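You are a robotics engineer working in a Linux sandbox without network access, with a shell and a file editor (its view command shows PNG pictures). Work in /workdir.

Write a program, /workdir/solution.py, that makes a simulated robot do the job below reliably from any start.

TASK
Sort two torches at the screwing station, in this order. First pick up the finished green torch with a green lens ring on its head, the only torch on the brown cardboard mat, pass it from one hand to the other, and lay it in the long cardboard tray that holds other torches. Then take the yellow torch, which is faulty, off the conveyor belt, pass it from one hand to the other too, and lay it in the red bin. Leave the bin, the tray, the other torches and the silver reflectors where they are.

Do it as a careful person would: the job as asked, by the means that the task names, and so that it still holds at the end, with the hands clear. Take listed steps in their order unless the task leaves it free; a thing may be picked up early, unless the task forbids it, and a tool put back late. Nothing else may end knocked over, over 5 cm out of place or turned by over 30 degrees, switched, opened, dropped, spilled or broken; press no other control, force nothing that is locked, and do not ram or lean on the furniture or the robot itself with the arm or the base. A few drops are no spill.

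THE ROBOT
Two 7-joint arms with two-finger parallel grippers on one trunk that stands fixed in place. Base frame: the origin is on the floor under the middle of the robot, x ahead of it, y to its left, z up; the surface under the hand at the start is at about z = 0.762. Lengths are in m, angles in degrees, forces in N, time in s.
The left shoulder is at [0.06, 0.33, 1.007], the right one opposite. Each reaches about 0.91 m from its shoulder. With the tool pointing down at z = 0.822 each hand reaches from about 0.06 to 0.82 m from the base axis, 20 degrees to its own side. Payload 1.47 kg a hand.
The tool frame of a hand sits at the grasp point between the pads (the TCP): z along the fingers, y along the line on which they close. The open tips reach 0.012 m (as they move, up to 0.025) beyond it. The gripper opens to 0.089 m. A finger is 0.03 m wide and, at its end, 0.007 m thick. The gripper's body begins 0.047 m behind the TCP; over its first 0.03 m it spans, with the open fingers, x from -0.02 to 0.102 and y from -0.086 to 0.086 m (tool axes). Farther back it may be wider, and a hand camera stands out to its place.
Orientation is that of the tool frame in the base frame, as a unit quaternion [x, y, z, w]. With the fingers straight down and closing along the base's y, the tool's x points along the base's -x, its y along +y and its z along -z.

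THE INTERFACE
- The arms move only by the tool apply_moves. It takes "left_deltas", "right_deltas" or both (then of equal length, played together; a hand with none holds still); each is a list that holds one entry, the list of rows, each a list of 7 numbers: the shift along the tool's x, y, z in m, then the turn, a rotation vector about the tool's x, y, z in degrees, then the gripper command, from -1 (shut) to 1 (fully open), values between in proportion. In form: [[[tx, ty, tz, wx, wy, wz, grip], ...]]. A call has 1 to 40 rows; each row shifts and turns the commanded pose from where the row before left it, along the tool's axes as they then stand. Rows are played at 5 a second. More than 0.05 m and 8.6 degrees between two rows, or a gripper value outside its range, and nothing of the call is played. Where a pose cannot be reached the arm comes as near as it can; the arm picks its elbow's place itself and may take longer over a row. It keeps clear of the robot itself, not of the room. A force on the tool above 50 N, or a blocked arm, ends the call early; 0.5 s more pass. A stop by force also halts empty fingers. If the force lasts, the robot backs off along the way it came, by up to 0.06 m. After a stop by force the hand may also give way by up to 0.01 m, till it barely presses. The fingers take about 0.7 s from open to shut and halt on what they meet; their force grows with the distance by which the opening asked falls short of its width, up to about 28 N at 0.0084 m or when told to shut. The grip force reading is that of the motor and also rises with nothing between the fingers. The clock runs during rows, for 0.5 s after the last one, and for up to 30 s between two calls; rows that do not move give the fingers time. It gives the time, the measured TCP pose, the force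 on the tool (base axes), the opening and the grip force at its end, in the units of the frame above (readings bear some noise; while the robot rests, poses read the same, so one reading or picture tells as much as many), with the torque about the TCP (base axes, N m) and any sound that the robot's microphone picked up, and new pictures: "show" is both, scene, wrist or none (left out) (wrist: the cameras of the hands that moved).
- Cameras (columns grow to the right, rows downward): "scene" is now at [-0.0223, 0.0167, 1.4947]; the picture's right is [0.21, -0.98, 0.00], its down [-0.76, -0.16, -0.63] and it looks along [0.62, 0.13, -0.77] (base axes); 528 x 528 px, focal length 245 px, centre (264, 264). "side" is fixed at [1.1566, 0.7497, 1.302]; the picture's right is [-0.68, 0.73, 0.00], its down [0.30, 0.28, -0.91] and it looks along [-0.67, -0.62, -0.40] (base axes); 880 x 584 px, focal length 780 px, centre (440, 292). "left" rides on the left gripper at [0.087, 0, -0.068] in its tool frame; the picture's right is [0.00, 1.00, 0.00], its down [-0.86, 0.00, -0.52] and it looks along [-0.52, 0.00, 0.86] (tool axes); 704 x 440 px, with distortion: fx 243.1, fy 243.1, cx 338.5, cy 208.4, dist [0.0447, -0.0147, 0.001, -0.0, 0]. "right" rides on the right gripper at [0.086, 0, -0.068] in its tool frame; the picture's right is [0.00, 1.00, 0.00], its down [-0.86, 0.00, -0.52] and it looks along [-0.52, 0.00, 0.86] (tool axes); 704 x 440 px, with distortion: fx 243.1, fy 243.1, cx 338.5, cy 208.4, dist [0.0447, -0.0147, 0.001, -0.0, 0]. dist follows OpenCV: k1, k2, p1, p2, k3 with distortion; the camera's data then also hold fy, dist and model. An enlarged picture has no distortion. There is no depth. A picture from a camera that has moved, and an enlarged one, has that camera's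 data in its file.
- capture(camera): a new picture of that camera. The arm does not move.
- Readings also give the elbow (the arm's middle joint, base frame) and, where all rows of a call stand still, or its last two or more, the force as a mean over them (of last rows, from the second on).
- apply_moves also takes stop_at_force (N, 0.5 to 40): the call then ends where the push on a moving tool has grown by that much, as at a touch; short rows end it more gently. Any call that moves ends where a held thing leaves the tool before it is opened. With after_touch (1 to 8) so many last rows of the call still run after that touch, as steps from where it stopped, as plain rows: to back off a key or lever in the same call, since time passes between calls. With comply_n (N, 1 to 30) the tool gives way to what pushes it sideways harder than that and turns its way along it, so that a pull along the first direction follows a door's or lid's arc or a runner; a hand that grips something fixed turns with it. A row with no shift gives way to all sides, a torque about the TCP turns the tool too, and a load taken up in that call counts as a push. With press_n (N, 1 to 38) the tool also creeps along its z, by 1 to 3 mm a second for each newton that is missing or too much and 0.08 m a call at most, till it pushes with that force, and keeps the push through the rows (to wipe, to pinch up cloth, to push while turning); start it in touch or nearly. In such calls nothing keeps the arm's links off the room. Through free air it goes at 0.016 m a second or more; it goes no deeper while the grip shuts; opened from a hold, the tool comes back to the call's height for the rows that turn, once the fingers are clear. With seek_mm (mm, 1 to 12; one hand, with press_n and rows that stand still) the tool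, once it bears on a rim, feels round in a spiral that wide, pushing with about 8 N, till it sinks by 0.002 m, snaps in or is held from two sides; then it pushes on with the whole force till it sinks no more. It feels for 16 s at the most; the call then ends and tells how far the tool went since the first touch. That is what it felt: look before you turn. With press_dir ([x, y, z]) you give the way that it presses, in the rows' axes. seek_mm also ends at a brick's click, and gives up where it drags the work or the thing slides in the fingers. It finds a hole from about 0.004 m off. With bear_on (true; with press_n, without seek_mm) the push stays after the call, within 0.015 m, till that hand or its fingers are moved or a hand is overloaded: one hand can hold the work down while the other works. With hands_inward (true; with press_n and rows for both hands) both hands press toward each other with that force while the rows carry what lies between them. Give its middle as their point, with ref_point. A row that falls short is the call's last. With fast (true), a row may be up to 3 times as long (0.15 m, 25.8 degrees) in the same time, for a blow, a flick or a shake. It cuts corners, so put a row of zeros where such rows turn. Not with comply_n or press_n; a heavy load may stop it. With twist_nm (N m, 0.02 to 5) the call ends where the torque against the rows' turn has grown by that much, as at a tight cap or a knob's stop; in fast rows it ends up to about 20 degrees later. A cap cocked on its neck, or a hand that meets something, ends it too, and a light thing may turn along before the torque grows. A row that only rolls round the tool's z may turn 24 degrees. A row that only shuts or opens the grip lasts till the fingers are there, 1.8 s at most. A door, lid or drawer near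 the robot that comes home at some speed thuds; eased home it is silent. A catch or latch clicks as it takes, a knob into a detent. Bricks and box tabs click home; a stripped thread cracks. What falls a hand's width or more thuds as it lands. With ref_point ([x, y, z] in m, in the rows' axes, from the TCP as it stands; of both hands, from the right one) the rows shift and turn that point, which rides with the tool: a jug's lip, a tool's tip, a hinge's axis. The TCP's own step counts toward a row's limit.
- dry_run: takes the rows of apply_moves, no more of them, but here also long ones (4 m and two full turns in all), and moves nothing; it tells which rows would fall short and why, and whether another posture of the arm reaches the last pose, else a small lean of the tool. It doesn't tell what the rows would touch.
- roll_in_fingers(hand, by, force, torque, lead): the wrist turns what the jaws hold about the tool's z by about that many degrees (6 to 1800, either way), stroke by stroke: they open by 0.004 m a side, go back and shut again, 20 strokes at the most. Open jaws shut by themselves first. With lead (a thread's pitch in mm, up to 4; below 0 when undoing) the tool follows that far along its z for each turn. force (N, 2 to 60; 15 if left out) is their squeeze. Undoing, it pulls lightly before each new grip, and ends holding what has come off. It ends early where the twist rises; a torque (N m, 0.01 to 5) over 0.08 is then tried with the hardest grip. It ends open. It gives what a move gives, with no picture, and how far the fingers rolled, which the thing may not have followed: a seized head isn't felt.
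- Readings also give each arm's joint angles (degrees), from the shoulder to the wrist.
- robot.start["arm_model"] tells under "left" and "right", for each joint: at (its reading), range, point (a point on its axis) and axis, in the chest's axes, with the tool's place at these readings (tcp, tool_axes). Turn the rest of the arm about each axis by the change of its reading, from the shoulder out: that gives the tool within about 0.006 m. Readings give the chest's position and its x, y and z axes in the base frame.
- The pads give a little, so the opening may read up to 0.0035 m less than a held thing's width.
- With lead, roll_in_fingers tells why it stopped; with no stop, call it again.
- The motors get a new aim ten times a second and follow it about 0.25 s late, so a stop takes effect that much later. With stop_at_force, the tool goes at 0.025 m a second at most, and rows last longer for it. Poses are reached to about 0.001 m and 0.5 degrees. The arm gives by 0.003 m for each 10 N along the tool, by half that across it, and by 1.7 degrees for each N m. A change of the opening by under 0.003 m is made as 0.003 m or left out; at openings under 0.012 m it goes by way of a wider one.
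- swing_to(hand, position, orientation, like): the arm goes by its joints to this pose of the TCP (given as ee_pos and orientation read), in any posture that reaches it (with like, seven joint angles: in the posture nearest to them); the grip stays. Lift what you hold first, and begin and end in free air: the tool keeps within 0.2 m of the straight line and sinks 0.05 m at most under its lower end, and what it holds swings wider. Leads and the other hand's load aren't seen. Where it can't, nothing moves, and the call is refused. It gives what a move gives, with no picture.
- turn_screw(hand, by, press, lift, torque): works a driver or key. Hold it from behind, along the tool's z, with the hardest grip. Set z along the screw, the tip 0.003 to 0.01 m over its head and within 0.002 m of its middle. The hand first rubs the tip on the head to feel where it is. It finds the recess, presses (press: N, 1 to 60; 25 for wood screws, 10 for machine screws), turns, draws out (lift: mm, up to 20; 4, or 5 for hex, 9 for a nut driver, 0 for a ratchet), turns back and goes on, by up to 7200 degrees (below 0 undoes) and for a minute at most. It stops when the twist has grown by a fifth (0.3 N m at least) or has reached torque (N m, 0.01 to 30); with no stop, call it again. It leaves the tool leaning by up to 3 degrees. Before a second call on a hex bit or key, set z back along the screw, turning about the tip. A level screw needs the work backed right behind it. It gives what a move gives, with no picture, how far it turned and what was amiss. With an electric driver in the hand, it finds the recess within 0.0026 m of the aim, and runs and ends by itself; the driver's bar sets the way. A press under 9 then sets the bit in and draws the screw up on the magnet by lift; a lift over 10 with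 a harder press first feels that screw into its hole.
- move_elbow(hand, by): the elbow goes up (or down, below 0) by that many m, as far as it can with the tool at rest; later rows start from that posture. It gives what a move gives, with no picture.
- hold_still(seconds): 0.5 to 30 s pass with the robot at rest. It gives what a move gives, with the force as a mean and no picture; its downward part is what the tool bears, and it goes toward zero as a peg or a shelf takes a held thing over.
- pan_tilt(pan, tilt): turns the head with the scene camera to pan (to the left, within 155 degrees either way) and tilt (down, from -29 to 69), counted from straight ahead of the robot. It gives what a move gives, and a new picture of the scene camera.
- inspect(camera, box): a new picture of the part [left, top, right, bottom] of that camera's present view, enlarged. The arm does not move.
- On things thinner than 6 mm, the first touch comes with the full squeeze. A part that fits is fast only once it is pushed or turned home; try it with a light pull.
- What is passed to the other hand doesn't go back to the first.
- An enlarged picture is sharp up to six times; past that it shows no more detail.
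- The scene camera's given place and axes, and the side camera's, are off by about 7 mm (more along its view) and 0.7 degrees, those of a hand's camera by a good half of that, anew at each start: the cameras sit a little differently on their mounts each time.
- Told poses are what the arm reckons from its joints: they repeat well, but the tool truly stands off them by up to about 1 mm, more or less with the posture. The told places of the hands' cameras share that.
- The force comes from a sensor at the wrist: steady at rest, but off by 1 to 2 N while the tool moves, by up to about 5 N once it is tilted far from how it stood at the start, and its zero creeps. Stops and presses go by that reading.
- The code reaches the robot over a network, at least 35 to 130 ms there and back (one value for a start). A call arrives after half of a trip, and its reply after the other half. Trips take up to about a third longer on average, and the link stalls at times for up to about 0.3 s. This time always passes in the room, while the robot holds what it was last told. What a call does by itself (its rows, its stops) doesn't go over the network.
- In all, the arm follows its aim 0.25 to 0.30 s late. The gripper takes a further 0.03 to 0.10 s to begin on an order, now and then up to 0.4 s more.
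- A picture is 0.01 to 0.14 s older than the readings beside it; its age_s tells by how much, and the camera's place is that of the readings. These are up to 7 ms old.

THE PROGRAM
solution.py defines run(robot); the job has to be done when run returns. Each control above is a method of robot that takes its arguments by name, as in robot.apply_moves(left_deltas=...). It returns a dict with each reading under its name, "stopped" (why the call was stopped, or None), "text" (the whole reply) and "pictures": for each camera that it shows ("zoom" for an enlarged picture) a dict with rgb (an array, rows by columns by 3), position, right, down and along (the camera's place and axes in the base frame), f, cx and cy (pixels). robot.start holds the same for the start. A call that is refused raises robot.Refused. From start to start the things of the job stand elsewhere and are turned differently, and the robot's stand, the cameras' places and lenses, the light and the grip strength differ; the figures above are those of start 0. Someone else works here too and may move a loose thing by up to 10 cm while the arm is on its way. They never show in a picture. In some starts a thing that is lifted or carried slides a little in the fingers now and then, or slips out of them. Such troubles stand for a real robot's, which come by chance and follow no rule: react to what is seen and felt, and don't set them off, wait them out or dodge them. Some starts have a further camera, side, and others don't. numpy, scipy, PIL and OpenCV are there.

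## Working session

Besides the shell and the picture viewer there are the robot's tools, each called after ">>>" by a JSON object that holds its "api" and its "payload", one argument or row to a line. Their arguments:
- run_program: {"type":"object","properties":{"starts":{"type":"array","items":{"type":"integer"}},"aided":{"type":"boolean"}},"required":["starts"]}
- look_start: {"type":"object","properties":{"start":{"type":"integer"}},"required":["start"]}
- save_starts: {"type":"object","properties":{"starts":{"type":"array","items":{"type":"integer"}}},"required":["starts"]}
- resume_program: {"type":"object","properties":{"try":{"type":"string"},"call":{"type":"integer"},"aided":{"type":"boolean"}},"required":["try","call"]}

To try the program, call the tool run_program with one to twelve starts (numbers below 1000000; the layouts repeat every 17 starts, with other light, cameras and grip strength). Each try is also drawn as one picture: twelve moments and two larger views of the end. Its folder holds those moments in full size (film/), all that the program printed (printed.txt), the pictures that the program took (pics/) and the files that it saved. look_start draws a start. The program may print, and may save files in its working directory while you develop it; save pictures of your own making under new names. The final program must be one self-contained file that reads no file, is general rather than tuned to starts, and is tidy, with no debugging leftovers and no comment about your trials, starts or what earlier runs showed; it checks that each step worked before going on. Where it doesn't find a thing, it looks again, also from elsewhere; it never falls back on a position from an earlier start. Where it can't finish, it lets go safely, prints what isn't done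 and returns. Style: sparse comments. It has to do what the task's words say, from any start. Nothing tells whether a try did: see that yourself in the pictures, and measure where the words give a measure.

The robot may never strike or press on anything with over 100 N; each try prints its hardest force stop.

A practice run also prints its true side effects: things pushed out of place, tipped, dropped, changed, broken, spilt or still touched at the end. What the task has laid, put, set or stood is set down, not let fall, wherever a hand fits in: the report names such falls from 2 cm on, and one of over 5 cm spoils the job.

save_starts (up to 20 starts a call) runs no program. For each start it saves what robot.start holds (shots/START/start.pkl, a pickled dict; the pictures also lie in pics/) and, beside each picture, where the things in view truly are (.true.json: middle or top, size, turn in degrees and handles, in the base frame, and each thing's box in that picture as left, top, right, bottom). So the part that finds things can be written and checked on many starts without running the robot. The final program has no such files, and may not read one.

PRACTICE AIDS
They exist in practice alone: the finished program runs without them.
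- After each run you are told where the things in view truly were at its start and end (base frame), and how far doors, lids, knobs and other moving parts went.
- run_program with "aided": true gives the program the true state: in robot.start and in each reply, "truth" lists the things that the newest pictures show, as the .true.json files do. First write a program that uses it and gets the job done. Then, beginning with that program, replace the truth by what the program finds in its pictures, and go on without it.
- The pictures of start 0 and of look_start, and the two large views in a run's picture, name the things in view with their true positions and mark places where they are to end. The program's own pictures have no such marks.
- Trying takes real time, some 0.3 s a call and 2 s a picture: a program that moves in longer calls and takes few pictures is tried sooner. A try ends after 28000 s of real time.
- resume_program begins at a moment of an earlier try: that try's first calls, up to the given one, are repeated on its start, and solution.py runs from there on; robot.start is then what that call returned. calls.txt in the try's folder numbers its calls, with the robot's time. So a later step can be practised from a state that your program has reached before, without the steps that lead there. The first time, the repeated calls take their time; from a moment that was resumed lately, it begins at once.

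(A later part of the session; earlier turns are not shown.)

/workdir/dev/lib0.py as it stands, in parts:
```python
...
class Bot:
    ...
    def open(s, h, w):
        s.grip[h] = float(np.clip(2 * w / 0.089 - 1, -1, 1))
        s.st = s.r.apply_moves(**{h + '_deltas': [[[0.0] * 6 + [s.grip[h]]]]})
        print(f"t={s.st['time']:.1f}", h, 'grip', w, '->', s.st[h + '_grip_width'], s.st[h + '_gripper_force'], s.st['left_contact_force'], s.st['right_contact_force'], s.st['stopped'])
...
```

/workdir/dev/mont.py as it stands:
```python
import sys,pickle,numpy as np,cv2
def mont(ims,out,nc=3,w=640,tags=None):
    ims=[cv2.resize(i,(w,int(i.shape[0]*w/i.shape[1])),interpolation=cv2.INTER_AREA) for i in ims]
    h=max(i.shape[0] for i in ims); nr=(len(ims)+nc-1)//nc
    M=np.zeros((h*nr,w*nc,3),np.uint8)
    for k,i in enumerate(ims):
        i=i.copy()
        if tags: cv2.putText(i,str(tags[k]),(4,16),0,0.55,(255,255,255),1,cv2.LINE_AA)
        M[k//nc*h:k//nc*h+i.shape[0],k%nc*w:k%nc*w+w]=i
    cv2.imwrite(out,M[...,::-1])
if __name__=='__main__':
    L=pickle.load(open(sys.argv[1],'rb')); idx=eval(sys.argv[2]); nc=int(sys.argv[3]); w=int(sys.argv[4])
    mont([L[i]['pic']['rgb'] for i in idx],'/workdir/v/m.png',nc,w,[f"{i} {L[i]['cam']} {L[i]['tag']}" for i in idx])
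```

>>> {"api": "run_program", "payload": {
  "starts": [1,2,3,4,5,6],
  "aided": true
}}

```text
start 1: the program ran to its end; ended at 79 s after 67 calls; force stops 0; side effects: none; picture: runs/003_start1/film.png
truly, at the start (base frame, m): green-ringed torch middle [0.424, -0.085, 0.785], turned -90.0 degrees; cardboard tray top [0.379, 0.275, 0.765], turned 97.0 degrees; unscrewed torch middle [0.777, 0.006, 0.781], turned -83.0 degrees; red reject bin top [0.397, -0.236, 0.765], turned -86.0 degrees; reflector middle [0.613, -0.258, 0.771], turned -68.0 degrees; feeder power switch middle [0.571, -0.457, 0.904], turned to 12.0 degrees (shut -12.0, open 12.0); screwed torch middle [0.402, 0.11, 0.787], turned 97.0 degrees; reflector middle [0.307, 0.095, 0.822], turned 169.0 degrees; screwed torch middle [0.379, 0.158, 0.787], turned -83.0 degrees; screw feeder middle [0.508, -0.408, 0.832], turned -94.0 degrees; screw middle [0.433, -0.401, 0.849], turned -94.0 degrees; screw middle [0.428, -0.401, 0.849], turned -94.0 degrees; screwed torch middle [0.396, 0.224, 0.787], turned -83.0 degrees; lens ring middle [0.504, -0.085, 0.793], turned -90.0 degrees; screw middle [0.522, -0.441, 0.84], turned -118.0 degrees; fitted reflector middle [0.491, -0.085, 0.788], turned -90.0 degrees
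truly, at the end (base frame, m): green-ringed torch middle [0.369, 0.359, 0.787], turned 97.0 degrees; cardboard tray top [0.379, 0.275, 0.765], turned 97.0 degrees; unscrewed torch middle [0.398, -0.238, 0.789], turned 94.0 degrees; red reject bin top [0.397, -0.236, 0.765], turned -86.0 degrees; torch switch middle [0.42, -0.236, 0.809], slid to 0.0 (shut 0.0, open 0.005); green-ringed torch switch middle [0.39, 0.362, 0.808], slid to -0.0 (shut 0.0, open 0.005); screwed torch middle [0.396, 0.224, 0.787], turned -83.0 degrees; torch plug slider middle [0.335, -0.242, 0.795], slid to 0.0 (shut 0.0, open 0.016); reject bin middle [0.397, -0.236, 0.792], turned -86.0 degrees; cardboard tray middle [0.379, 0.275, 0.794], turned 97.0 degrees; lens ring middle [0.448, 0.369, 0.795], turned 97.0 degrees; fitted reflector middle [0.435, 0.368, 0.79], turned 91.0 degrees; screw middle [0.519, -0.43, 0.84], turned -133.0 degrees; screw feeder middle [0.508, -0.408, 0.832], turned -94.0 degrees; reflector middle [0.295, 0.218, 0.794], turned -152.0 degrees; feeder power switch middle [0.571, -0.457, 0.904], turned to 12.0 degrees (shut -12.0, open 12.0)
truly, parts that move: feeder power switch turns from -12 (shut) to 12 (open) degrees: 12 at the start, 12 to 12 on the way, 12 at the end; screwdriver bit turns from 0 (shut) to 360 (open) degrees: -0 at the start, -0 to -0 on the way, -0 at the end; green-ringed torch plug slider slides from 0 (shut) to 16 (open) mm: 0 at the start, 0 to 0 on the way, 0 at the end; green-ringed torch switch slides from 0 (shut) to 5 (open) mm: 0 at the start, 0 to 0 on the way, -0 at the end; torch plug slider slides from 0 (shut) to 16 (open) mm: 0 at the start, 0 to 0 on the way, 0 at the end; torch switch slides from 0 (shut) to 5 (open)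 mm: 0 at the start, 0 to 0 on the way, 0 at the end
-67.0, 46.9] F [-3.0, 1.0, -1.1] [0.03, 0.04, 0.3] w 0.0419 23.8
t=56.3 right err [0.0001 0.0004 0.0002] 0.16 [-86.4, 87.4, 85.0, 138.8, 4.8, 37.9, -8.6] F [-0.1, 0.8, -0.5] [0.09, -0.01, -0.01] w 0.0704 0.0
   TRUTH held unscrewed torch [0.778, 0.006, 0.911] -83.0 -> [0.467, -0.03, 0.97] -10.0 90
   INHAND left [ 0.0354 -0.0005  0.0321] 0.0419
t=57.7 right err [ 0.0004 -0.0007  0.    ] 0.16 [-77.6, 88.4, 85.3, 139.6, 5.5, 28.3, -9.0] F [0.2, 0.4, -1.5] [0.23, 0.0, 0.02] w 0.0704 0.0
t=59.5 right err [-0.0008 -0.0001  0.0002] 0.44 [-69.0, 89.7, 85.6, 139.3, 5.8, 19.9, -9.8] F [-0.5, 0.6, -1.2] [0.19, 0.0, -0.07] w 0.0704 0.1
t=61.4 right grip 0 -> 0.0432 23.6 [-3.0, 0.8, -1.6] [-0.7, 0.3, -0.4] None
t=63.0 left grip 0.07 -> 0.0701 0.2 [-2.8, 1.2, -0.3] [-0.6, 0.4, -1.0] None
t=65.8 left err [ 0.0006  0.0008 -0.0008] 0.15 [-39.5, 37.5, 46.1, 171.2, -52.5, -78.7, 60.0] F [-3.4, 0.9, 0.1] [0.03, 0.01, 0.37] w 0.0701 0.1
   INHAND right [-0.0094  0.0001  0.0122] 0.0432
t=69.5 right err [ 0.     -0.0005  0.    ] 0.31 [-116.2, 27.3, 133.0, 147.5, -26.8, 51.2, 32.6] F [0.0, 0.6, 0.3] [-0.09, -0.02, 0.0] w 0.0432 23.8
t=69.5 left err [-0.0008 -0.0005  0.0006] 0.27 [-78.1, -36.3, 58.2, 119.2, -138.5, -65.9, 147.4] F [-0.6, -0.1, 0.0] [0.01, -0.09, 0.0] w 0.0701 0.1
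   TRUTH over unscrewed torch [0.467, -0.03, 0.97] -2.0 -> [0.398, -0.236, 0.887] 93.0 90
   INHAND right [-0.0098 -0.0004  0.0124] 0.0432
t=70.9 right err [ 0.0005  0.001  -0.0002] 0.28 [-113.6, 19.1, 127.6, 151.4, -25.2, 39.3, 30.1] F [-0.4, -0.1, 0.0] [0.03, -0.07, 0.01] w 0.0432 23.8
   TRUTH over2 unscrewed torch [0.398, -0.236, 0.887] 93.0 -> [0.399, -0.235, 0.837] 94.0 90
   INHAND right [-0.0094  0.0001  0.0122] 0.0432
  STOP stopped in row 11 (right hand): the force on the tool changed by as much as was asked; the commanded pose now lies on the row's line, as far along as the tool got
t=73.9 right err [ 0.0003 -0.0006  0.0204] 0.34 [-106.2, 9.3, 119.0, 154.1, -18.7, 27.6, 24.9] F [0.0, -0.5, -0.4] [0.07, -0.03, 0.01] w 0.0432 23.5
t=75.0 right grip 0.054 -> 0.0544 0.1 [-0.6, -0.2, -0.1] [-0.3, 0.1, -0.1] None
   TRUTH released unscrewed torch [0.399, -0.235, 0.837] 94.0 -> [0.398, -0.238, 0.789] 94.0 85
t=77.0 right err [-0.0008  0.0011  0.0003] 0.36 [-116.2, 32.5, 137.2, 142.4, -26.6, 61.4, 33.9] F [-0.4, -0.3, 0.0] [0.06, -0.06, 0.0] w 0.0544 0.0
t=78.6 right err [-0.0001 -0.0004  0.0002] 0.18 [-125.9, 46.5, 147.1, 144.0, -36.4, 62.5, 39.2] F [0.6, 0.3, -0.1] [-0.05, 0.06, -0.01] w 0.0544 0.0

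start 2: the program ran to its end; ended at 76 s after 67 calls; force stops 0; side effects: none; picture: runs/003_start2/film.png
truly, at the start (base frame, m): green-ringed torch middle [0.424, -0.085, 0.785], turned -90.0 degrees; cardboard tray top [0.398, 0.199, 0.766], turned -89.0 degrees; unscrewed torch middle [0.777, 0.006, 0.781], turned -83.0 degrees; red reject bin top [0.428, -0.224, 0.765], turned 113.0 degrees; reject bin middle [0.428, -0.224, 0.792], turned 113.0 degrees; reflector middle [0.488, 0.25, 0.796], turned 17.0 degrees; cardboard tray middle [0.398, 0.199, 0.795], turned -89.0 degrees; screwed torch middle [0.386, 0.252, 0.787], turned 92.0 degrees; reflector middle [0.488, 0.289, 0.8], turned -32.0 degrees; fitted reflector middle [0.491, -0.085, 0.788], turned -90.0 degrees; lens ring middle [0.504, -0.085, 0.793], turned -90.0 degrees; screwed torch middle [0.409, 0.316, 0.787], turned 92.0 degrees; reflector middle [0.56, 0.204, 0.773], turned 50.0 degrees; reflector middle [0.488, 0.371, 0.823], turned -15.0 degrees; screwed torch middle [0.391, 0.366, 0.787], turned -89.0 degrees; screwdriver bit middle [0.343, -0.365, 0.781], turned to -0.0 degrees (shut 0.0, open 360.0)
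truly, at the end (base frame, m): green-ringed torch middle [0.4, 0.114, 0.789], turned 91.0 degrees; cardboard tray top [0.398, 0.199, 0.766], turned -89.0 degrees; unscrewed torch middle [0.429, -0.223, 0.789], turned 114.0 degrees; red reject bin top [0.428, -0.224, 0.765], turned 113.0 degrees; torch switch middle [0.449, -0.214, 0.809], slid to -0.0 (shut 0.0, open 0.005); reflector middle [0.488, 0.371, 0.823], turned -15.0 degrees; reflector middle [0.488, 0.289, 0.8], turned -32.0 degrees; torch plug slider middle [0.371, -0.249, 0.795], slid to 0.0 (shut 0.0, open 0.016); reflector middle [0.488, 0.25, 0.797], turned 17.0 degrees; screwed torch middle [0.386, 0.252, 0.787], turned 92.0 degrees; screwed torch middle [0.409, 0.316, 0.787], turned 92.0 degrees; reject bin middle [0.428, -0.224, 0.792], turned 113.0 degrees; cardboard tray middle [0.398, 0.199, 0.795], turned -89.0 degrees; screwed torch middle [0.392, 0.366, 0.787], turned -88.0 degrees; screw middle [0.519, -0.43, 0.84], turned -133.0 degrees; green-ringed torch switch middle [0.421, 0.114, 0.81], slid to 0.0 (shut 0.0, open 0.005)
truly, parts that move: screwdriver bit turns from 0 (shut) to 360 (open) degrees: -0 at the start, -0 to -0 on the way, -0 at the end; green-ringed torch plug slider slides from 0 (shut) to 16 (open) mm: 0 at the start, 0 to 0 on the way, 0 at the end; green-ringed torch switch slides from 0 (shut) to 5 (open) mm: 0 at the start, 0 to 0 on the way, 0 at the end; feeder power switch turns from -12 (shut) to 12 (open) degrees: 12 at the start, 12 to 12 on the way, 12 at the end; torch plug slider slides from 0 (shut) to 16 (open) mm: 0 at the start, 0 to 0 on the way, 0 at the end; torch switch slides from 0 (shut) to 5 (open) mm: -0 at the start, -0 to -0 on the way, -0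 at the end
1.5, 157.1, -24.4, -61.2, 29.5] F [-0.5, 0.6, -1.3] [-0.02, 0.03, 0.02] w 0.0415 27.4
t=54.2 right err [0.0008 0.0006 0.0001] 0.3 [33.8, 21.1, -47.0, 131.4, 89.0, 108.7, -57.9] F [-0.1, 0.2, -0.3] [0.19, -0.06, 0.04] w 0.0703 0.1
   TRUTH held unscrewed torch [0.778, 0.006, 0.91] -83.0 -> [0.465, -0.032, 0.97] 111.0 90
   INHAND left [ 0.0327 -0.0005  0.0332] 0.0415
t=55.6 right err [-0.0002 -0.0009  0.    ] 0.0 [40.6, 19.1, -45.0, 133.1, 95.1, 102.6, -56.7] F [-0.6, 0.0, -0.4] [0.2, -0.07, -0.04] w 0.0703 0.0
t=57.4 right err [-0.0008  0.0004  0.0003] 0.08 [44.6, 18.2, -40.7, 133.0, 100.9, 96.8, -55.8] F [-0.1, 0.3, -0.4] [0.19, -0.07, 0.04] w 0.0703 0.0
t=59.2 right grip 0 -> 0.0432 28.1 [0.3, 0.4, -2.6] [-0.4, -0.5, 1.0] None
t=60.6 left grip 0.07 -> 0.0701 0.1 [-0.1, 0.3, 0.1] [-0.4, 0.1, -0.5] None
t=62.9 left err [0.0001 0.0003 0.0009] 0.28 [-44.4, 39.8, 50.0, 171.8, -52.6, -75.6, 57.5] F [0.0, -0.1, 0.0] [-0.01, 0.0, 0.0] w 0.0701 0.0
   INHAND right [-0.0094  0.0005  0.0116] 0.0432
t=66.5 right err [ 0.0006 -0.0003 -0.0001] 0.22 [42.1, -13.5, -25.8, 142.6, -7.4, 45.7, -1.1] F [0.0, 0.1, 0.0] [-0.01, -0.01, 0.0] w 0.0432 27.8
t=66.5 left err [ 0.0005  0.0001 -0.0004] 0.14 [-81.9, -39.6, 58.9, 119.6, -134.9, -68.3, 143.7] F [0.0, 0.0, 0.0] [-0.01, -0.01, 0.0] w 0.0701 0.1
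   TRUTH over unscrewed torch [0.465, -0.032, 0.969] 98.0 -> [0.43, -0.224, 0.887] 113.0 90
   INHAND right [-0.0095  0.0003  0.0123] 0.0432
t=68.0 right err [-0.0005  0.0008 -0.0002] 0.4 [42.6, -7.0, -26.7, 146.4, -4.2, 35.9, -4.1] F [-0.3, 0.1, 0.0] [-0.01, -0.05, 0.0] w 0.0432 27.3
   TRUTH over2 unscrewed torch [0.43, -0.224, 0.887] 113.0 -> [0.429, -0.223, 0.837] 114.0 90
   INHAND right [-0.0094  0.0004  0.0121] 0.0432
  STOP stopped in row 11 (right hand): the force on the tool changed by as much as was asked; the commanded pose now lies on the row's line, as far along as the tool got
t=70.9 right err [0.0002 0.0002 0.0208] 0.46 [42.9, 0.9, -26.6, 147.9, 1.2, 27.4, -8.0] F [-0.2, 0.2, -0.2] [-0.03, -0.04, 0.0] w 0.0432 27.6
t=72.0 right grip 0.054 -> 0.054 0.2 [0.0, -0.1, 0.0] [-0.3, 0.2, 0.0] None
   TRUTH released unscrewed torch [0.429, -0.223, 0.837] 114.0 -> [0.429, -0.223, 0.789] 114.0 85
t=74.0 right err [-0.0003 -0.0005 -0.0007] 0.36 [40.0, -18.0, -22.7, 137.8, -7.6, 55.1, -0.5] F [0.2, -0.4, -0.1] [0.06, 0.05, 0.0] w 0.054 0.1
t=75.7 right err [0.0006 0.0002 0.0003] 0.12 [29.3, -39.2, -14.6, 145.6, -18.1, 54.5, 24.4] F [0.3, 0.1, 0.0] [-0.02, 0.06, 0.01] w 0.054 0.0

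start 3: the program ran to its end; ended at 72 s after 67 calls; force stops 0; side effects: none; picture: runs/003_start3/film.png
truly, at the start (base frame, m): green-ringed torch middle [0.424, -0.085, 0.785], turned -90.0 degrees; cardboard tray top [0.398, 0.199, 0.766], turned -89.0 degrees; unscrewed torch middle [0.777, 0.006, 0.781], turned -83.0 degrees; red reject bin top [0.35, -0.259, 0.765], turned 91.0 degrees; reject bin middle [0.35, -0.259, 0.792], turned 91.0 degrees; cardboard tray middle [0.398, 0.199, 0.795], turned -89.0 degrees; reflector middle [0.488, 0.25, 0.796], turned 17.0 degrees; screwed torch middle [0.386, 0.252, 0.787], turned 92.0 degrees; screwdriver bit middle [0.343, -0.365, 0.781], turned to -0.0 degrees (shut 0.0, open 360.0); reflector middle [0.488, 0.289, 0.8], turned -32.0 degrees; reflector middle [0.56, 0.204, 0.773], turned 50.0 degrees; screw feeder middle [0.508, -0.408, 0.832], turned -94.0 degrees; fitted reflector middle [0.491, -0.085, 0.788], turned -90.0 degrees; feeder power switch middle [0.571, -0.457, 0.904], turned to 12.0 degrees (shut -12.0, open 12.0); lens ring middle [0.504, -0.085, 0.793], turned -90.0 degrees; screwed torch middle [0.409, 0.316, 0.787], turned 92.0 degrees
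truly, at the end (base frame, m): green-ringed torch middle [0.401, 0.114, 0.789], turned 91.0 degrees; cardboard tray top [0.398, 0.199, 0.766], turned -89.0 degrees; unscrewed torch middle [0.351, -0.258, 0.789], turned 91.0 degrees; red reject bin top [0.35, -0.259, 0.765], turned 91.0 degrees; torch switch middle [0.372, -0.258, 0.809], slid to -0.0 (shut 0.0, open 0.005); reflector middle [0.488, 0.371, 0.823], turned -15.0 degrees; reflector middle [0.488, 0.289, 0.8], turned -32.0 degrees; reflector middle [0.488, 0.25, 0.797], turned 17.0 degrees; screwed torch middle [0.386, 0.252, 0.787], turned 92.0 degrees; screwed torch middle [0.409, 0.316, 0.787], turned 92.0 degrees; reject bin middle [0.35, -0.259, 0.792], turned 91.0 degrees; cardboard tray middle [0.398, 0.199, 0.795], turned -89.0 degrees; screwed torch middle [0.391, 0.366, 0.787], turned -89.0 degrees; screw middle [0.512, -0.438, 0.84], turned 61.0 degrees; screw middle [0.519, -0.43, 0.84], turned -133.0 degrees; screw feeder middle [0.508, -0.408, 0.832], turned -94.0 degrees
truly, parts that move: screwdriver bit turns from 0 (shut) to 360 (open) degrees: -0 at the start, -0 to -0 on the way, -0 at the end; feeder power switch turns from -12 (shut) to 12 (open) degrees: 12 at the start, 12 to 12 on the way, 12 at the end; green-ringed torch plug slider slides from 0 (shut) to 16 (open) mm: 0 at the start, 0 to 0 on the way, 0 at the end; green-ringed torch switch slides from 0 (shut) to 5 (open) mm: 0 at the start, 0 to 0 on the way, -0 at the end; torch plug slider slides from 0 (shut) to 16 (open) mm: 0 at the start, 0 to 0 on the way, 0 at the end; torch switch slides from 0 (shut) to 5 (open) mm: 0 at the start, 0 to 0 on the way, -0 at the end; screwdriver lever turns from 0 (shut) to 4 (open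) degrees: -0 at the start, -0 to -0 on the way, -0 at the end
.4, -67.5, 46.2] F [-1.0, 4.7, -0.6] [0.04, 0.09, -0.26] w 0.042 27.7
t=51.2 right err [ 0.0002 -0.0003  0.0003] 0.34 [33.6, 20.9, -46.7, 131.3, 88.6, 108.5, -57.8] F [-1.9, -0.3, -0.3] [0.04, -0.02, -0.26] w 0.0704 0.0
   TRUTH held unscrewed torch [0.777, 0.006, 0.909] -83.0 -> [0.465, -0.032, 0.97] 84.0 90
   INHAND left [ 0.033  -0.0003  0.0333] 0.042
t=52.5 right err [-0.0002  0.0005 -0.0002] 0.36 [38.1, 18.8, -42.2, 132.9, 94.8, 102.2, -56.8] F [-1.9, -0.3, -0.3] [0.04, -0.03, -0.26] w 0.0704 0.1
t=54.2 right err [ 0.0001  0.0004 -0.0006] 0.2 [42.2, 17.7, -38.1, 132.9, 100.5, 95.8, -55.8] F [-1.7, -0.2, -0.3] [0.05, -0.02, -0.24] w 0.0704 0.0
t=56.0 right grip 0 -> 0.0432 27.7 [-1.1, 5.3, -0.5] [-1.4, -0.5, -0.2] None
t=57.2 left grip 0.07 -> 0.07 0.1 [-1.2, 4.9, 0.3] [-1.8, 0.0, -0.3] None
t=59.1 left err [ 0.0001 -0.      0.    ] 0.16 [-45.4, 41.3, 50.9, 172.0, -52.2, -74.9, 56.4] F [-1.1, 5.1, 0.6] [0.02, 0.04, -0.26] w 0.07 0.0
   INHAND right [-0.0102  0.0002  0.0129] 0.0432
t=63.0 right err [-0.0004  0.     -0.0009] 0.15 [19.8, -31.0, -6.0, 158.0, -5.2, 49.0, 16.8] F [0.1, 0.0, -0.2] [-0.01, -0.01, 0.0] w 0.0432 27.8
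t=63.0 left err [ 0.0009  0.0001 -0.0002] 0.5 [-79.8, -37.5, 58.6, 119.4, -136.9, -66.5, 145.3] F [0.2, 0.4, 0.0] [-0.07, 0.02, -0.01] w 0.07 0.1
   TRUTH over unscrewed torch [0.465, -0.031, 0.969] 81.0 -> [0.35, -0.259, 0.885] 91.0 88
   INHAND right [-0.0106  0.      0.0134] 0.0432
t=64.3 right err [-0.0002  0.0002  0.0004] 0.25 [19.5, -23.8, -6.4, 162.2, -5.4, 37.6, 16.8] F [-0.1, 0.1, 0.2] [-0.02, -0.06, -0.01] w 0.0432 27.4
   TRUTH over2 unscrewed torch [0.35, -0.259, 0.885] 91.0 -> [0.35, -0.259, 0.836] 91.0 88
   INHAND right [-0.0108  0.0003  0.0137] 0.0432
  STOP stopped in row 12 (right hand): the force on the tool changed by as much as was asked; the commanded pose now lies on the row's line, as far along as the tool got
t=67.4 right err [-0.0002  0.0008  0.0192] 0.09 [19.4, -14.4, -6.5, 164.5, -5.3, 26.0, 16.8] F [-0.3, -0.1, -0.2] [-0.01, -0.07, -0.01] w 0.0432 27.2
t=68.5 right grip 0.054 -> 0.054 0.1 [0.2, 0.3, -0.2] [0.0, 0.2, -0.5] None
   TRUTH released unscrewed torch [0.35, -0.259, 0.836] 91.0 -> [0.351, -0.258, 0.789] 91.0 85
t=70.4 right err [-0.0012 -0.0001 -0.0001] 0.29 [18.9, -35.4, -4.3, 152.2, -4.3, 59.2, 16.3] F [-0.1, 0.0, -0.3] [-0.02, -0.02, 0.0] w 0.054 0.1
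t=71.7 right err [ 0.0013 -0.0004  0.0003] 0.3 [16.0, -37.8, -4.0, 145.8, -8.0, 52.7, 16.2] F [0.3, 0.1, -0.5] [0.0, -0.02, -0.01] w 0.054 0.0

start 4: the program ran to its end; ended at 71 s after 67 calls; force stops 0; side effects: none; picture: runs/003_start4/film.png
truly, at the start (base frame, m): green-ringed torch middle [0.474, -0.035, 0.785], turned -90.0 degrees; cardboard tray top [0.448, 0.249, 0.766], turned -89.0 degrees; unscrewed torch middle [0.827, 0.056, 0.781], turned -83.0 degrees; red reject bin top [0.412, -0.15, 0.765], turned 94.0 degrees; reject bin middle [0.412, -0.15, 0.792], turned 94.0 degrees; screwdriver bit middle [0.393, -0.315, 0.781], turned to -0.0 degrees (shut 0.0, open 360.0); cardboard tray middle [0.448, 0.249, 0.795], turned -89.0 degrees; fitted reflector middle [0.541, -0.035, 0.788], turned -90.0 degrees; lens ring middle [0.554, -0.035, 0.793], turned -90.0 degrees; screw feeder middle [0.558, -0.358, 0.832], turned -94.0 degrees; screwed torch middle [0.436, 0.302, 0.787], turned 92.0 degrees; feeder power switch middle [0.621, -0.407, 0.904], turned to 12.0 degrees (shut -12.0, open 12.0); reflector middle [0.538, 0.3, 0.796], turned 17.0 degrees; screwed torch middle [0.459, 0.366, 0.787], turned 92.0 degrees; reflector middle [0.663, -0.208, 0.771], turned -68.0 degrees; reflector middle [0.538, 0.339, 0.8], turned -32.0 degrees
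truly, at the end (base frame, m): green-ringed torch middle [0.449, 0.163, 0.789], turned 91.0 degrees; cardboard tray top [0.448, 0.249, 0.766], turned -89.0 degrees; unscrewed torch middle [0.413, -0.149, 0.789], turned 94.0 degrees; red reject bin top [0.412, -0.15, 0.765], turned 94.0 degrees; screwed torch middle [0.436, 0.302, 0.787], turned 92.0 degrees; green-ringed torch switch middle [0.471, 0.164, 0.81], slid to -0.0 (shut 0.0, open 0.005); torch switch middle [0.435, -0.148, 0.809], slid to -0.0 (shut 0.0, open 0.005); cardboard tray middle [0.448, 0.249, 0.795], turned -89.0 degrees; screwdriver bit middle [0.393, -0.315, 0.781], turned to -0.0 degrees (shut 0.0, open 360.0); reflector middle [0.538, 0.3, 0.797], turned 17.0 degrees; green-ringed torch plug slider middle [0.386, 0.162, 0.795], slid to 0.0 (shut 0.0, open 0.016); screwed torch middle [0.459, 0.366, 0.787], turned 92.0 degrees; screw middle [0.573, -0.373, 0.84], turned -37.0 degrees; reflector middle [0.538, 0.339, 0.8], turned -32.0 degrees; torch plug slider middle [0.35, -0.154, 0.795], slid to 0.0 (shut 0.0, open 0.016); screw feeder middle [0.558, -0.358, 0.832], turned -94.0 degrees
truly, parts that move: screwdriver bit turns from 0 (shut) to 360 (open) degrees: -0 at the start, -0 to -0 on the way, -0 at the end; feeder power switch turns from -12 (shut) to 12 (open) degrees: 12 at the start, 12 to 12 on the way, 12 at the end; green-ringed torch plug slider slides from 0 (shut) to 16 (open) mm: 0 at the start, 0 to 0 on the way, 0 at the end; green-ringed torch switch slides from 0 (shut) to 5 (open) mm: -0 at the start, -0 to -0 on the way, -0 at the end; screwdriver lever turns from 0 (shut) to 4 (open) degrees: -0 at the start, -0 to -0 on the way, -0 at the end; torch plug slider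 slides from 0 (shut) to 16 (open) mm: 0 at the start, 0 to 0 on the way, 0 at the end; torch switch slides from 0 (shut) to 5 (open) mm: -0 at the start, -0 to -0 on the way, -0 at the end
-6.1, -6.7, 39.6, 156.0, 150.5, 66.0, -72.5] F [-0.6, -1.4, -1.2] [-0.01, 0.01, 0.19] w 0.0416 27.8
t=50.4 right err [ 0.0004  0.0003 -0.0004] 0.3 [14.0, 16.6, -25.6, 131.4, 85.0, 101.8, -57.4] F [-0.3, 0.8, -0.3] [0.01, -0.01, -0.05] w 0.0704 0.1
   TRUTH held unscrewed torch [0.829, 0.056, 0.909] -83.0 -> [0.466, -0.03, 0.97] 178.0 90
   INHAND left [0.0339 0.0007 0.0338] 0.0416
t=51.6 right err [ 0.0002 -0.0008  0.0004] 0.41 [18.7, 14.8, -21.1, 132.9, 91.3, 95.1, -57.0] F [-0.2, 0.3, -0.2] [0.01, -0.02, -0.05] w 0.0704 0.1
t=53.3 right err [-0.0003  0.0006  0.0006] 0.3 [22.4, 15.2, -16.9, 132.3, 97.5, 90.6, -56.4] F [-0.2, 0.3, 0.2] [-0.04, -0.01, -0.04] w 0.0704 0.0
t=55.1 right grip 0 -> 0.0432 28.1 [-0.9, -1.0, -0.4] [-0.3, 0.7, 0.1] None
t=56.3 left grip 0.07 -> 0.07 0.1 [-0.9, -1.2, 0.2] [-0.3, 0.7, 0.1] None
t=58.7 left err [-0.0001  0.0012 -0.0003] 0.28 [20.2, -27.1, -3.8, 175.4, 131.5, 66.5, -68.4] F [-0.6, -0.6, 0.3] [0.02, -0.01, 0.14] w 0.07 0.0
   INHAND right [-0.0092 -0.0003  0.0105] 0.0432
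t=62.2 right err [0.0005 0.0005 0.0002] 0.3 [20.6, -9.8, 6.6, 140.2, -0.9, 45.7, 23.8] F [-0.2, 0.0, -0.2] [0.0, -0.05, 0.01] w 0.0432 27.3
t=62.2 left err [ 0.001   0.0004 -0.0005] 0.46 [-14.7, -40.6, 21.3, 145.6, 15.6, 53.9, -2.8] F [-0.6, -0.5, -0.3] [0.05, -0.12, 0.01] w 0.07 0.0
   TRUTH over unscrewed torch [0.466, -0.031, 0.97] 177.0 -> [0.414, -0.149, 0.89] 95.0 90
   INHAND right [-0.0092 -0.0004  0.0095] 0.0432
t=63.7 right err [-0.0004  0.0003 -0.0002] 0.3 [20.2, -4.0, 7.0, 143.8, -2.1, 36.3, 24.9] F [0.2, 0.2, 0.0] [-0.03, 0.01, 0.0] w 0.0432 27.6
   TRUTH over2 unscrewed torch [0.414, -0.149, 0.89] 95.0 -> [0.413, -0.149, 0.839] 95.0 90
   INHAND right [-0.0094 -0.0006  0.0101] 0.0432
  STOP stopped in row 12 (right hand): the force on the tool changed by as much as was asked; the commanded pose now lies on the row's line, as far along as the tool got
t=66.7 right err [0.     0.     0.0181] 0.14 [19.9, 3.3, 6.9, 145.4, -3.9, 27.9, 26.2] F [0.0, 0.3, -0.2] [-0.04, -0.02, 0.0] w 0.0432 27.3
t=67.8 right grip 0.054 -> 0.054 0.0 [-0.6, -0.4, -0.3] [0.1, 0.1, -0.4] None
   TRUTH released unscrewed torch [0.413, -0.149, 0.839] 95.0 -> [0.413, -0.149, 0.789] 94.0 85
t=69.7 right err [ 0.0002 -0.0005  0.0003] 0.14 [19.9, -14.1, 6.8, 135.3, 0.3, 55.0, 22.5] F [-0.2, 0.0, -0.4] [0.0, -0.02, 0.0] w 0.054 0.1
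t=71.2 right err [-0.0003 -0.0003 -0.0002] 0.32 [12.8, -37.9, -1.2, 146.1, -5.8, 52.6, 14.5] F [-0.2, 0.0, -0.3] [-0.02, -0.04, 0.0] w 0.054 0.1

start 5: the program ran to its end; ended at 72 s after 67 calls; force stops 0; side effects: none; picture: runs/003_start5/film.png
truly, at the start (base frame, m): green-ringed torch middle [0.474, -0.035, 0.785], turned -90.0 degrees; cardboard tray top [0.448, 0.249, 0.766], turned -89.0 degrees; unscrewed torch middle [0.827, 0.056, 0.781], turned -83.0 degrees; red reject bin top [0.412, -0.2, 0.765], turned 91.0 degrees; cardboard tray middle [0.448, 0.249, 0.795], turned -89.0 degrees; screwed torch middle [0.436, 0.302, 0.787], turned 92.0 degrees; reflector middle [0.538, 0.3, 0.796], turned 17.0 degrees; reflector middle [0.538, 0.339, 0.8], turned -32.0 degrees; screwed torch middle [0.459, 0.366, 0.787], turned 92.0 degrees; reflector middle [0.61, 0.254, 0.773], turned 50.0 degrees; reject bin middle [0.412, -0.2, 0.792], turned 91.0 degrees; reflector middle [0.538, 0.421, 0.823], turned -15.0 degrees; screwed torch middle [0.442, 0.416, 0.787], turned -89.0 degrees; fitted reflector middle [0.541, -0.035, 0.788], turned -90.0 degrees; lens ring middle [0.554, -0.035, 0.793], turned -90.0 degrees; screwdriver bit middle [0.393, -0.315, 0.781], turned to -0.0 degrees (shut 0.0, open 360.0)
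truly, at the end (base frame, m): green-ringed torch middle [0.449, 0.164, 0.789], turned 91.0 degrees; cardboard tray top [0.448, 0.249, 0.766], turned -89.0 degrees; unscrewed torch middle [0.415, -0.199, 0.789], turned 91.0 degrees; red reject bin top [0.412, -0.2, 0.765], turned 91.0 degrees; torch switch middle [0.437, -0.199, 0.809], slid to -0.0 (shut 0.0, open 0.005); screwed torch middle [0.436, 0.302, 0.787], turned 92.0 degrees; green-ringed torch switch middle [0.471, 0.164, 0.81], slid to 0.0 (shut 0.0, open 0.005); cardboard tray middle [0.448, 0.249, 0.795], turned -89.0 degrees; torch plug slider middle [0.352, -0.2, 0.795], slid to 0.0 (shut 0.0, open 0.016); screwdriver bit middle [0.393, -0.315, 0.781], turned to -0.0 degrees (shut 0.0, open 360.0); reject bin middle [0.412, -0.2, 0.792], turned 91.0 degrees; green-ringed torch plug slider middle [0.386, 0.163, 0.795], slid to 0.0 (shut 0.0, open 0.016); reflector middle [0.538, 0.3, 0.797], turned 17.0 degrees; screw middle [0.573, -0.373, 0.84], turned -37.0 degrees; screwed torch middle [0.459, 0.366, 0.787], turned 92.0 degrees; reflector middle [0.538, 0.339, 0.8], turned -32.0 degrees
truly, parts that move: screwdriver bit turns from 0 (shut) to 360 (open) degrees: -0 at the start, -0 to -0 on the way, -0 at the end; green-ringed torch plug slider slides from 0 (shut) to 16 (open) mm: 0 at the start, 0 to 0 on the way, 0 at the end; green-ringed torch switch slides from 0 (shut) to 5 (open) mm: 0 at the start, 0 to 0 on the way, 0 at the end; feeder power switch turns from -12 (shut) to 12 (open) degrees: 12 at the start, 12 to 12 on the way, 12 at the end; screwdriver lever turns from 0 (shut) to 4 (open) degrees: -0 at the start, -0 to -0 on the way, -0 at the end; torch plug slider slides from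 0 (shut) to 16 (open) mm: 0 at the start, 0 to 0 on the way, 0 at the end; torch switch slides from 0 (shut) to 5 (open) mm: 0 at the start, 0 to 0 on the way, -0 at the end
[-45.1, 92.3, 81.0, 159.4, -9.8, -54.6, 1.0] F [0.5, 0.3, -0.7] [0.05, 0.07, -0.1] w 0.0416 27.1
t=51.9 right err [0.0005 0.     0.    ] 0.27 [-7.4, 15.0, -2.9, 131.7, 82.1, 96.2, -57.2] F [-0.3, 1.4, -0.7] [0.06, -0.06, -0.09] w 0.0704 0.1
   TRUTH held unscrewed torch [0.827, 0.057, 0.912] -83.0 -> [0.467, -0.034, 0.969] 111.0 90
   INHAND left [ 0.032  -0.0006  0.0367] 0.0416
t=53.1 right err [-0.0005  0.0006 -0.0004] 0.36 [-3.0, 14.5, 1.1, 132.5, 88.0, 91.1, -57.0] F [0.0, 1.4, -0.1] [-0.02, -0.06, -0.05] w 0.0704 0.0
t=54.8 right err [ 0.0002 -0.0002  0.0006] 0.34 [1.1, 14.1, 4.8, 132.4, 94.1, 85.5, -56.8] F [0.0, 1.3, -0.2] [0.01, -0.06, -0.05] w 0.0704 0.2
t=56.6 right grip 0 -> 0.0432 27.3 [0.0, 0.0, 1.5] [0.3, 1.3, -0.1] None
t=57.7 left grip 0.07 -> 0.0701 0.0 [0.4, 0.0, -0.1] [-0.1, 1.4, -0.5] None
t=60.3 left err [0.0002 0.0003 0.    ] 0.16 [-44.4, 40.7, 50.2, 171.8, -52.2, -75.7, 56.7] F [0.4, 0.1, -0.3] [-0.05, -0.02, -0.08] w 0.0701 0.1
   INHAND right [-0.009   0.0001  0.0119] 0.0432
t=63.8 right err [ 0.0002 -0.0004 -0.0006] 0.34 [-3.8, -14.9, 23.6, 144.0, 6.9, 46.1, 13.7] F [0.4, -0.5, 0.1] [0.06, 0.05, 0.01] w 0.0432 28.1
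t=63.8 left err [ 0.0014 -0.0009  0.0008] 0.44 [-82.6, -40.2, 59.3, 119.0, -134.8, -68.9, 143.6] F [0.2, 0.4, -0.1] [-0.07, 0.03, -0.04] w 0.0701 0.2
   TRUTH over unscrewed torch [0.467, -0.034, 0.97] 122.0 -> [0.414, -0.2, 0.887] 91.0 86
   INHAND right [-0.009  -0.0003  0.0118] 0.0432
t=65.1 right err [-0.0003 -0.0004 -0.0002] 0.36 [-4.4, -8.5, 25.1, 147.9, 3.6, 35.9, 16.4] F [0.1, -0.1, 0.3] [0.01, 0.01, 0.01] w 0.0432 27.1
   TRUTH over2 unscrewed torch [0.414, -0.2, 0.887] 91.0 -> [0.413, -0.2, 0.837] 91.0 86
   INHAND right [-0.0096 -0.0004  0.0121] 0.0432
  STOP stopped in row 12 (right hand): the force on the tool changed by as much as was asked; the commanded pose now lies on the row's line, as far along as the tool got
t=68.2 right err [0.0013 0.0002 0.0163] 0.3 [-5.4, 0.4, 25.5, 149.5, -3.9, 26.2, 22.6] F [0.0, -0.5, -0.1] [0.04, -0.03, 0.01] w 0.0432 27.7
t=69.2 right grip 0.054 -> 0.0541 0.0 [0.2, 0.4, -0.1] [0.2, -0.4, -0.2] None
   TRUTH released unscrewed torch [0.413, -0.2, 0.837] 91.0 -> [0.415, -0.199, 0.789] 91.0 85
t=71.1 right err [-0.0006 -0.0004 -0.0001] 0.26 [-2.8, -19.7, 21.8, 139.3, 7.2, 55.3, 13.3] F [0.2, -0.4, 0.0] [0.05, 0.04, 0.01] w 0.0541 0.1
t=72.3 right err [ 0.0002 -0.0008  0.0003] 0.23 [-3.8, -39.1, 12.5, 146.2, 6.9, 52.4, 4.1] F [-0.2, 0.3, 0.2] [-0.07, -0.02, -0.01] w 0.0541 0.0

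start 6: the program ran to its end; ended at 73 s after 67 calls; force stops 0; side effects: none; picture: runs/003_start6/film.png
truly, at the start (base frame, m): green-ringed torch middle [0.424, -0.035, 0.785], turned -90.0 degrees; cardboard tray top [0.398, 0.249, 0.766], turned -89.0 degrees; unscrewed torch middle [0.777, 0.056, 0.781], turned -83.0 degrees; red reject bin top [0.352, -0.176, 0.765], turned -70.0 degrees; cardboard tray middle [0.398, 0.249, 0.795], turned -89.0 degrees; reflector middle [0.488, 0.3, 0.796], turned 17.0 degrees; screwed torch middle [0.386, 0.302, 0.787], turned 92.0 degrees; reflector middle [0.488, 0.339, 0.8], turned -32.0 degrees; reflector middle [0.56, 0.254, 0.773], turned 50.0 degrees; reject bin middle [0.352, -0.176, 0.792], turned -70.0 degrees; screwed torch middle [0.409, 0.366, 0.787], turned 92.0 degrees; reflector middle [0.488, 0.421, 0.823], turned -15.0 degrees; fitted reflector middle [0.491, -0.035, 0.788], turned -90.0 degrees; lens ring middle [0.504, -0.035, 0.793], turned -90.0 degrees; screwed torch middle [0.392, 0.416, 0.787], turned -89.0 degrees; screwdriver bit middle [0.343, -0.315, 0.781], turned to -0.0 degrees (shut 0.0, open 360.0)
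truly, at the end (base frame, m): green-ringed torch middle [0.4, 0.163, 0.789], turned 91.0 degrees; cardboard tray top [0.398, 0.249, 0.766], turned -89.0 degrees; unscrewed torch middle [0.353, -0.175, 0.789], turned 110.0 degrees; red reject bin top [0.352, -0.176, 0.765], turned -70.0 degrees; feeder power switch middle [0.571, -0.407, 0.904], turned to 12.0 degrees (shut -12.0, open 12.0); screw middle [0.512, -0.388, 0.84], turned 61.0 degrees; screw middle [0.519, -0.38, 0.84], turned -133.0 degrees; reflector middle [0.488, 0.3, 0.797], turned 17.0 degrees; screw middle [0.51, -0.397, 0.84], turned 169.0 degrees; green-ringed torch switch middle [0.422, 0.164, 0.81], slid to -0.0 (shut 0.0, open 0.005); screw middle [0.535, -0.372, 0.84], turned 53.0 degrees; screwed torch middle [0.386, 0.302, 0.787], turned 92.0 degrees; screw middle [0.527, -0.385, 0.84], turned -174.0 degrees; screw middle [0.534, -0.382, 0.84], turned 121.0 degrees; torch switch middle [0.373, -0.168, 0.809], slid to -0.0 (shut 0.0, open 0.005); screw middle [0.522, -0.391, 0.84], turned -118.0 degrees
truly, parts that move: screwdriver bit turns from 0 (shut) to 360 (open) degrees: -0 at the start, -0 to -0 on the way, -0 at the end; green-ringed torch plug slider slides from 0 (shut) to 16 (open) mm: 0 at the start, 0 to 0 on the way, 0 at the end; green-ringed torch switch slides from 0 (shut) to 5 (open) mm: -0 at the start, -0 to -0 on the way, -0 at the end; feeder power switch turns from -12 (shut) to 12 (open) degrees: 12 at the start, 12 to 12 on the way, 12 at the end; screwdriver lever turns from 0 (shut) to 4 (open) degrees: -0 at the start, -0 to -0 on the way, -0 at the end; torch plug slider slides from 0 (shut) to 16 (open) mm: 0 at the start, 0 to 0 on the way, 0 at the end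; torch switch slides from 0 (shut) to 5 (open) mm: 0 at the start, 0 to 0 on the way, -0 at the end
018 0.0003] 0.23 [-42.1, 79.0, 75.8, 158.3, -19.1, -57.4, 18.3] F [0.1, 0.2, -1.2] [-0.05, 0.09, 0.05] w 0.0416 27.9
t=52.3 right err [0.0005 0.0003 0.001 ] 0.0 [5.9, 15.5, -16.9, 131.5, 83.7, 99.4, -57.2] F [-0.2, 0.1, -0.3] [0.04, 0.04, -0.02] w 0.0703 0.2
   TRUTH held unscrewed torch [0.777, 0.055, 0.91] -83.0 -> [0.466, -0.03, 0.97] -76.0 90
   INHAND left [ 0.0331 -0.0001  0.0339] 0.0416
t=53.4 right err [-0.0012  0.     -0.0011] 0.2 [10.4, 14.5, -12.4, 132.9, 90.2, 93.5, -57.0] F [0.1, -0.1, -0.3] [0.03, 0.02, 0.01] w 0.0703 0.0
t=55.1 right err [0.0005 0.     0.0006] 0.16 [14.2, 14.6, -8.6, 132.2, 96.1, 88.5, -56.5] F [0.1, -0.3, -0.2] [0.04, 0.03, 0.02] w 0.0703 0.0
t=56.8 right grip 0 -> 0.043 27.5 [-0.2, 1.2, -0.4] [0.3, -1.4, -0.3] None
t=58.2 left grip 0.07 -> 0.07 0.0 [0.3, 0.2, 0.1] [-0.1, -0.3, -0.1] None
t=60.7 left err [-0.0006 -0.0002  0.0005] 0.11 [-41.5, 38.5, 48.2, 171.7, -51.9, -77.7, 58.7] F [0.4, 0.2, 0.2] [-0.03, 0.07, 0.01] w 0.07 0.0
   INHAND right [-0.0103  0.0002  0.013 ] 0.043
t=64.2 right err [-0.0009  0.0006  0.    ] 0.38 [10.5, -24.5, 17.6, 152.5, 8.8, 47.2, 1.5] F [-0.3, 0.1, -0.1] [-0.01, -0.08, -0.01] w 0.043 27.4
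t=64.2 left err [ 0.0003 -0.0008  0.0006] 0.45 [-80.8, -39.3, 58.6, 119.5, -135.9, -67.6, 145.0] F [0.1, 0.1, 0.0] [0.0, 0.02, 0.02] w 0.07 0.1
   TRUTH over unscrewed torch [0.466, -0.03, 0.97] -85.0 -> [0.352, -0.175, 0.885] 110.0 88
   INHAND right [-0.0101 -0.0001  0.0143] 0.043
t=65.4 right err [ 0.0008 -0.0001 -0.0003] 0.25 [10.0, -17.2, 18.9, 156.2, 8.0, 36.4, 1.8] F [0.0, 0.1, 0.0] [0.0, -0.03, 0.0] w 0.043 27.3
   TRUTH over2 unscrewed torch [0.352, -0.175, 0.885] 110.0 -> [0.353, -0.176, 0.835] 110.0 88
   INHAND right [-0.0108 -0.0001  0.014 ] 0.043
  STOP stopped in row 11 (right hand): the force on the tool changed by as much as was asked; the commanded pose now lies on the row's line, as far along as the tool got
t=68.3 right err [0.     0.0003 0.0194] 0.38 [9.0, -8.7, 19.9, 158.5, 6.1, 25.6, 3.3] F [-0.3, 0.1, 0.0] [0.0, -0.05, -0.01] w 0.043 27.3
t=69.3 right grip 0.054 -> 0.0539 0.1 [0.1, 0.1, 0.1] [-0.1, 0.1, 0.0] None
   TRUTH released unscrewed torch [0.353, -0.176, 0.835] 110.0 -> [0.353, -0.175, 0.789] 110.0 85
t=71.2 right err [0.0005 0.0005 0.0009] 0.07 [10.8, -28.5, 15.6, 146.5, 8.4, 57.5, 0.5] F [-0.3, 0.2, -0.2] [-0.03, -0.06, 0.0] w 0.0539 0.0
t=72.8 right err [ 0.0005  0.     -0.0004] 0.49 [0.2, -38.2, 9.3, 145.9, 3.7, 52.5, 6.6] F [0.0, -0.1, 0.0] [0.01, -0.02, 0.0] w 0.0539 0.1
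```

```bash
cd /workdir && grep -E "left err" runs/003_start2/printed.txt | sed -E 's/err \[[^]]*\]//; s/ F .*//' ; grep -h "TRUTH look\|TRUTH survey\|LOST" runs/003_*/printed.txt | head; python3 -c "
import pickle
L=pickle.load(open('runs/003_start2/log.pkl','rb'))
print([(i,l['cam'][0],l['tag']) for i,l in enumerate(L)])"; python3 dev/mont.py runs/003_start2/log.pkl "[0,1,3,17,18,20,23,28,29]" 3 520
```

```text
t=5.5 left  0.36 [2.7, -36.8, 10.5, 147.3, 1.5, 44.4, 11.9]
t=18.2 left  0.23 [31.6, 17.4, -37.7, 132.7, 91.7, 101.3, -57.1]
t=19.6 left  0.48 [35.9, 16.8, -32.6, 132.7, 98.5, 95.2, -55.9]
t=21.5 left  0.2 [39.5, 17.3, -28.3, 131.3, 104.8, 89.9, -55.9]
t=30.4 left  0.2 [35.8, -8.4, -3.1, 138.7, -3.7, 46.3, 36.3]
t=31.8 left  0.15 [35.4, -2.6, -2.9, 142.2, -3.8, 37.0, 36.6]
t=34.9 left  0.2 [35.1, 4.0, -2.7, 144.0, -4.3, 28.6, 37.2]
t=38.4 left  0.26 [34.4, -12.5, -1.8, 133.8, -2.8, 55.5, 35.3]
t=40.2 left  0.17 [25.7, -38.8, -12.0, 146.1, -15.5, 53.5, 22.1]
t=43.1 left  0.1 [32.0, 44.4, -4.5, 68.7, -26.2, 41.0, 52.6]
t=44.7 left  0.19 [32.4, 47.8, -4.3, 75.5, -25.9, 35.1, 55.6]
t=46.5 left  0.16 [33.1, 53.4, -6.1, 75.5, -27.0, 29.6, 58.5]
t=50.9 left  0.14 [32.0, 42.7, -3.1, 72.4, -23.3, 42.8, 51.2]
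t=54.2 left  0.43 [-38.3, 70.3, 71.5, 157.1, -24.4, -61.2, 29.5]
t=62.9 left  0.28 [-44.4, 39.8, 50.0, 171.8, -52.6, -75.6, 57.5]
t=66.5 left  0.14 [-81.9, -39.6, 58.9, 119.6, -134.9, -68.3, 143.7]
[(0, 'l', 'survey'), (1, 'r', 'survey'), (2, 'r', 'look1'), (3, 'r', 'look2'), (4, 'r', 'atgrip'), (5, 'r', 'gripped'), (6, 'r', 'lifted'), (7, 'r', 'held'), (8, 'l', 'sees'), (9, 'l', 'sees2'), (10, 'l', 'both'), (11, 's', 'both'), (12, 'l', 'got'), (13, 'l', 'over'), (14, 'l', 'over2'), (15, 'l', 'released'), (16, 'l', 'after'), (17, 'l', 'look1'), (18, 'l', 'look2'), (19, 'l', 'atgrip'), (20, 'l', 'gripped'), (21, 'l', 'lifted'), (22, 'l', 'held'), (23, 'r', 'sees'), (24, 'r', 'sees2'), (25, 'r', 'both'), (26, 's', 'both'), (27, 'r', 'got'), (28, 'r', 'over'), (29, 'r', 'over2'), (30, 'r', 'released'), (31, 'r', 'after')]
```

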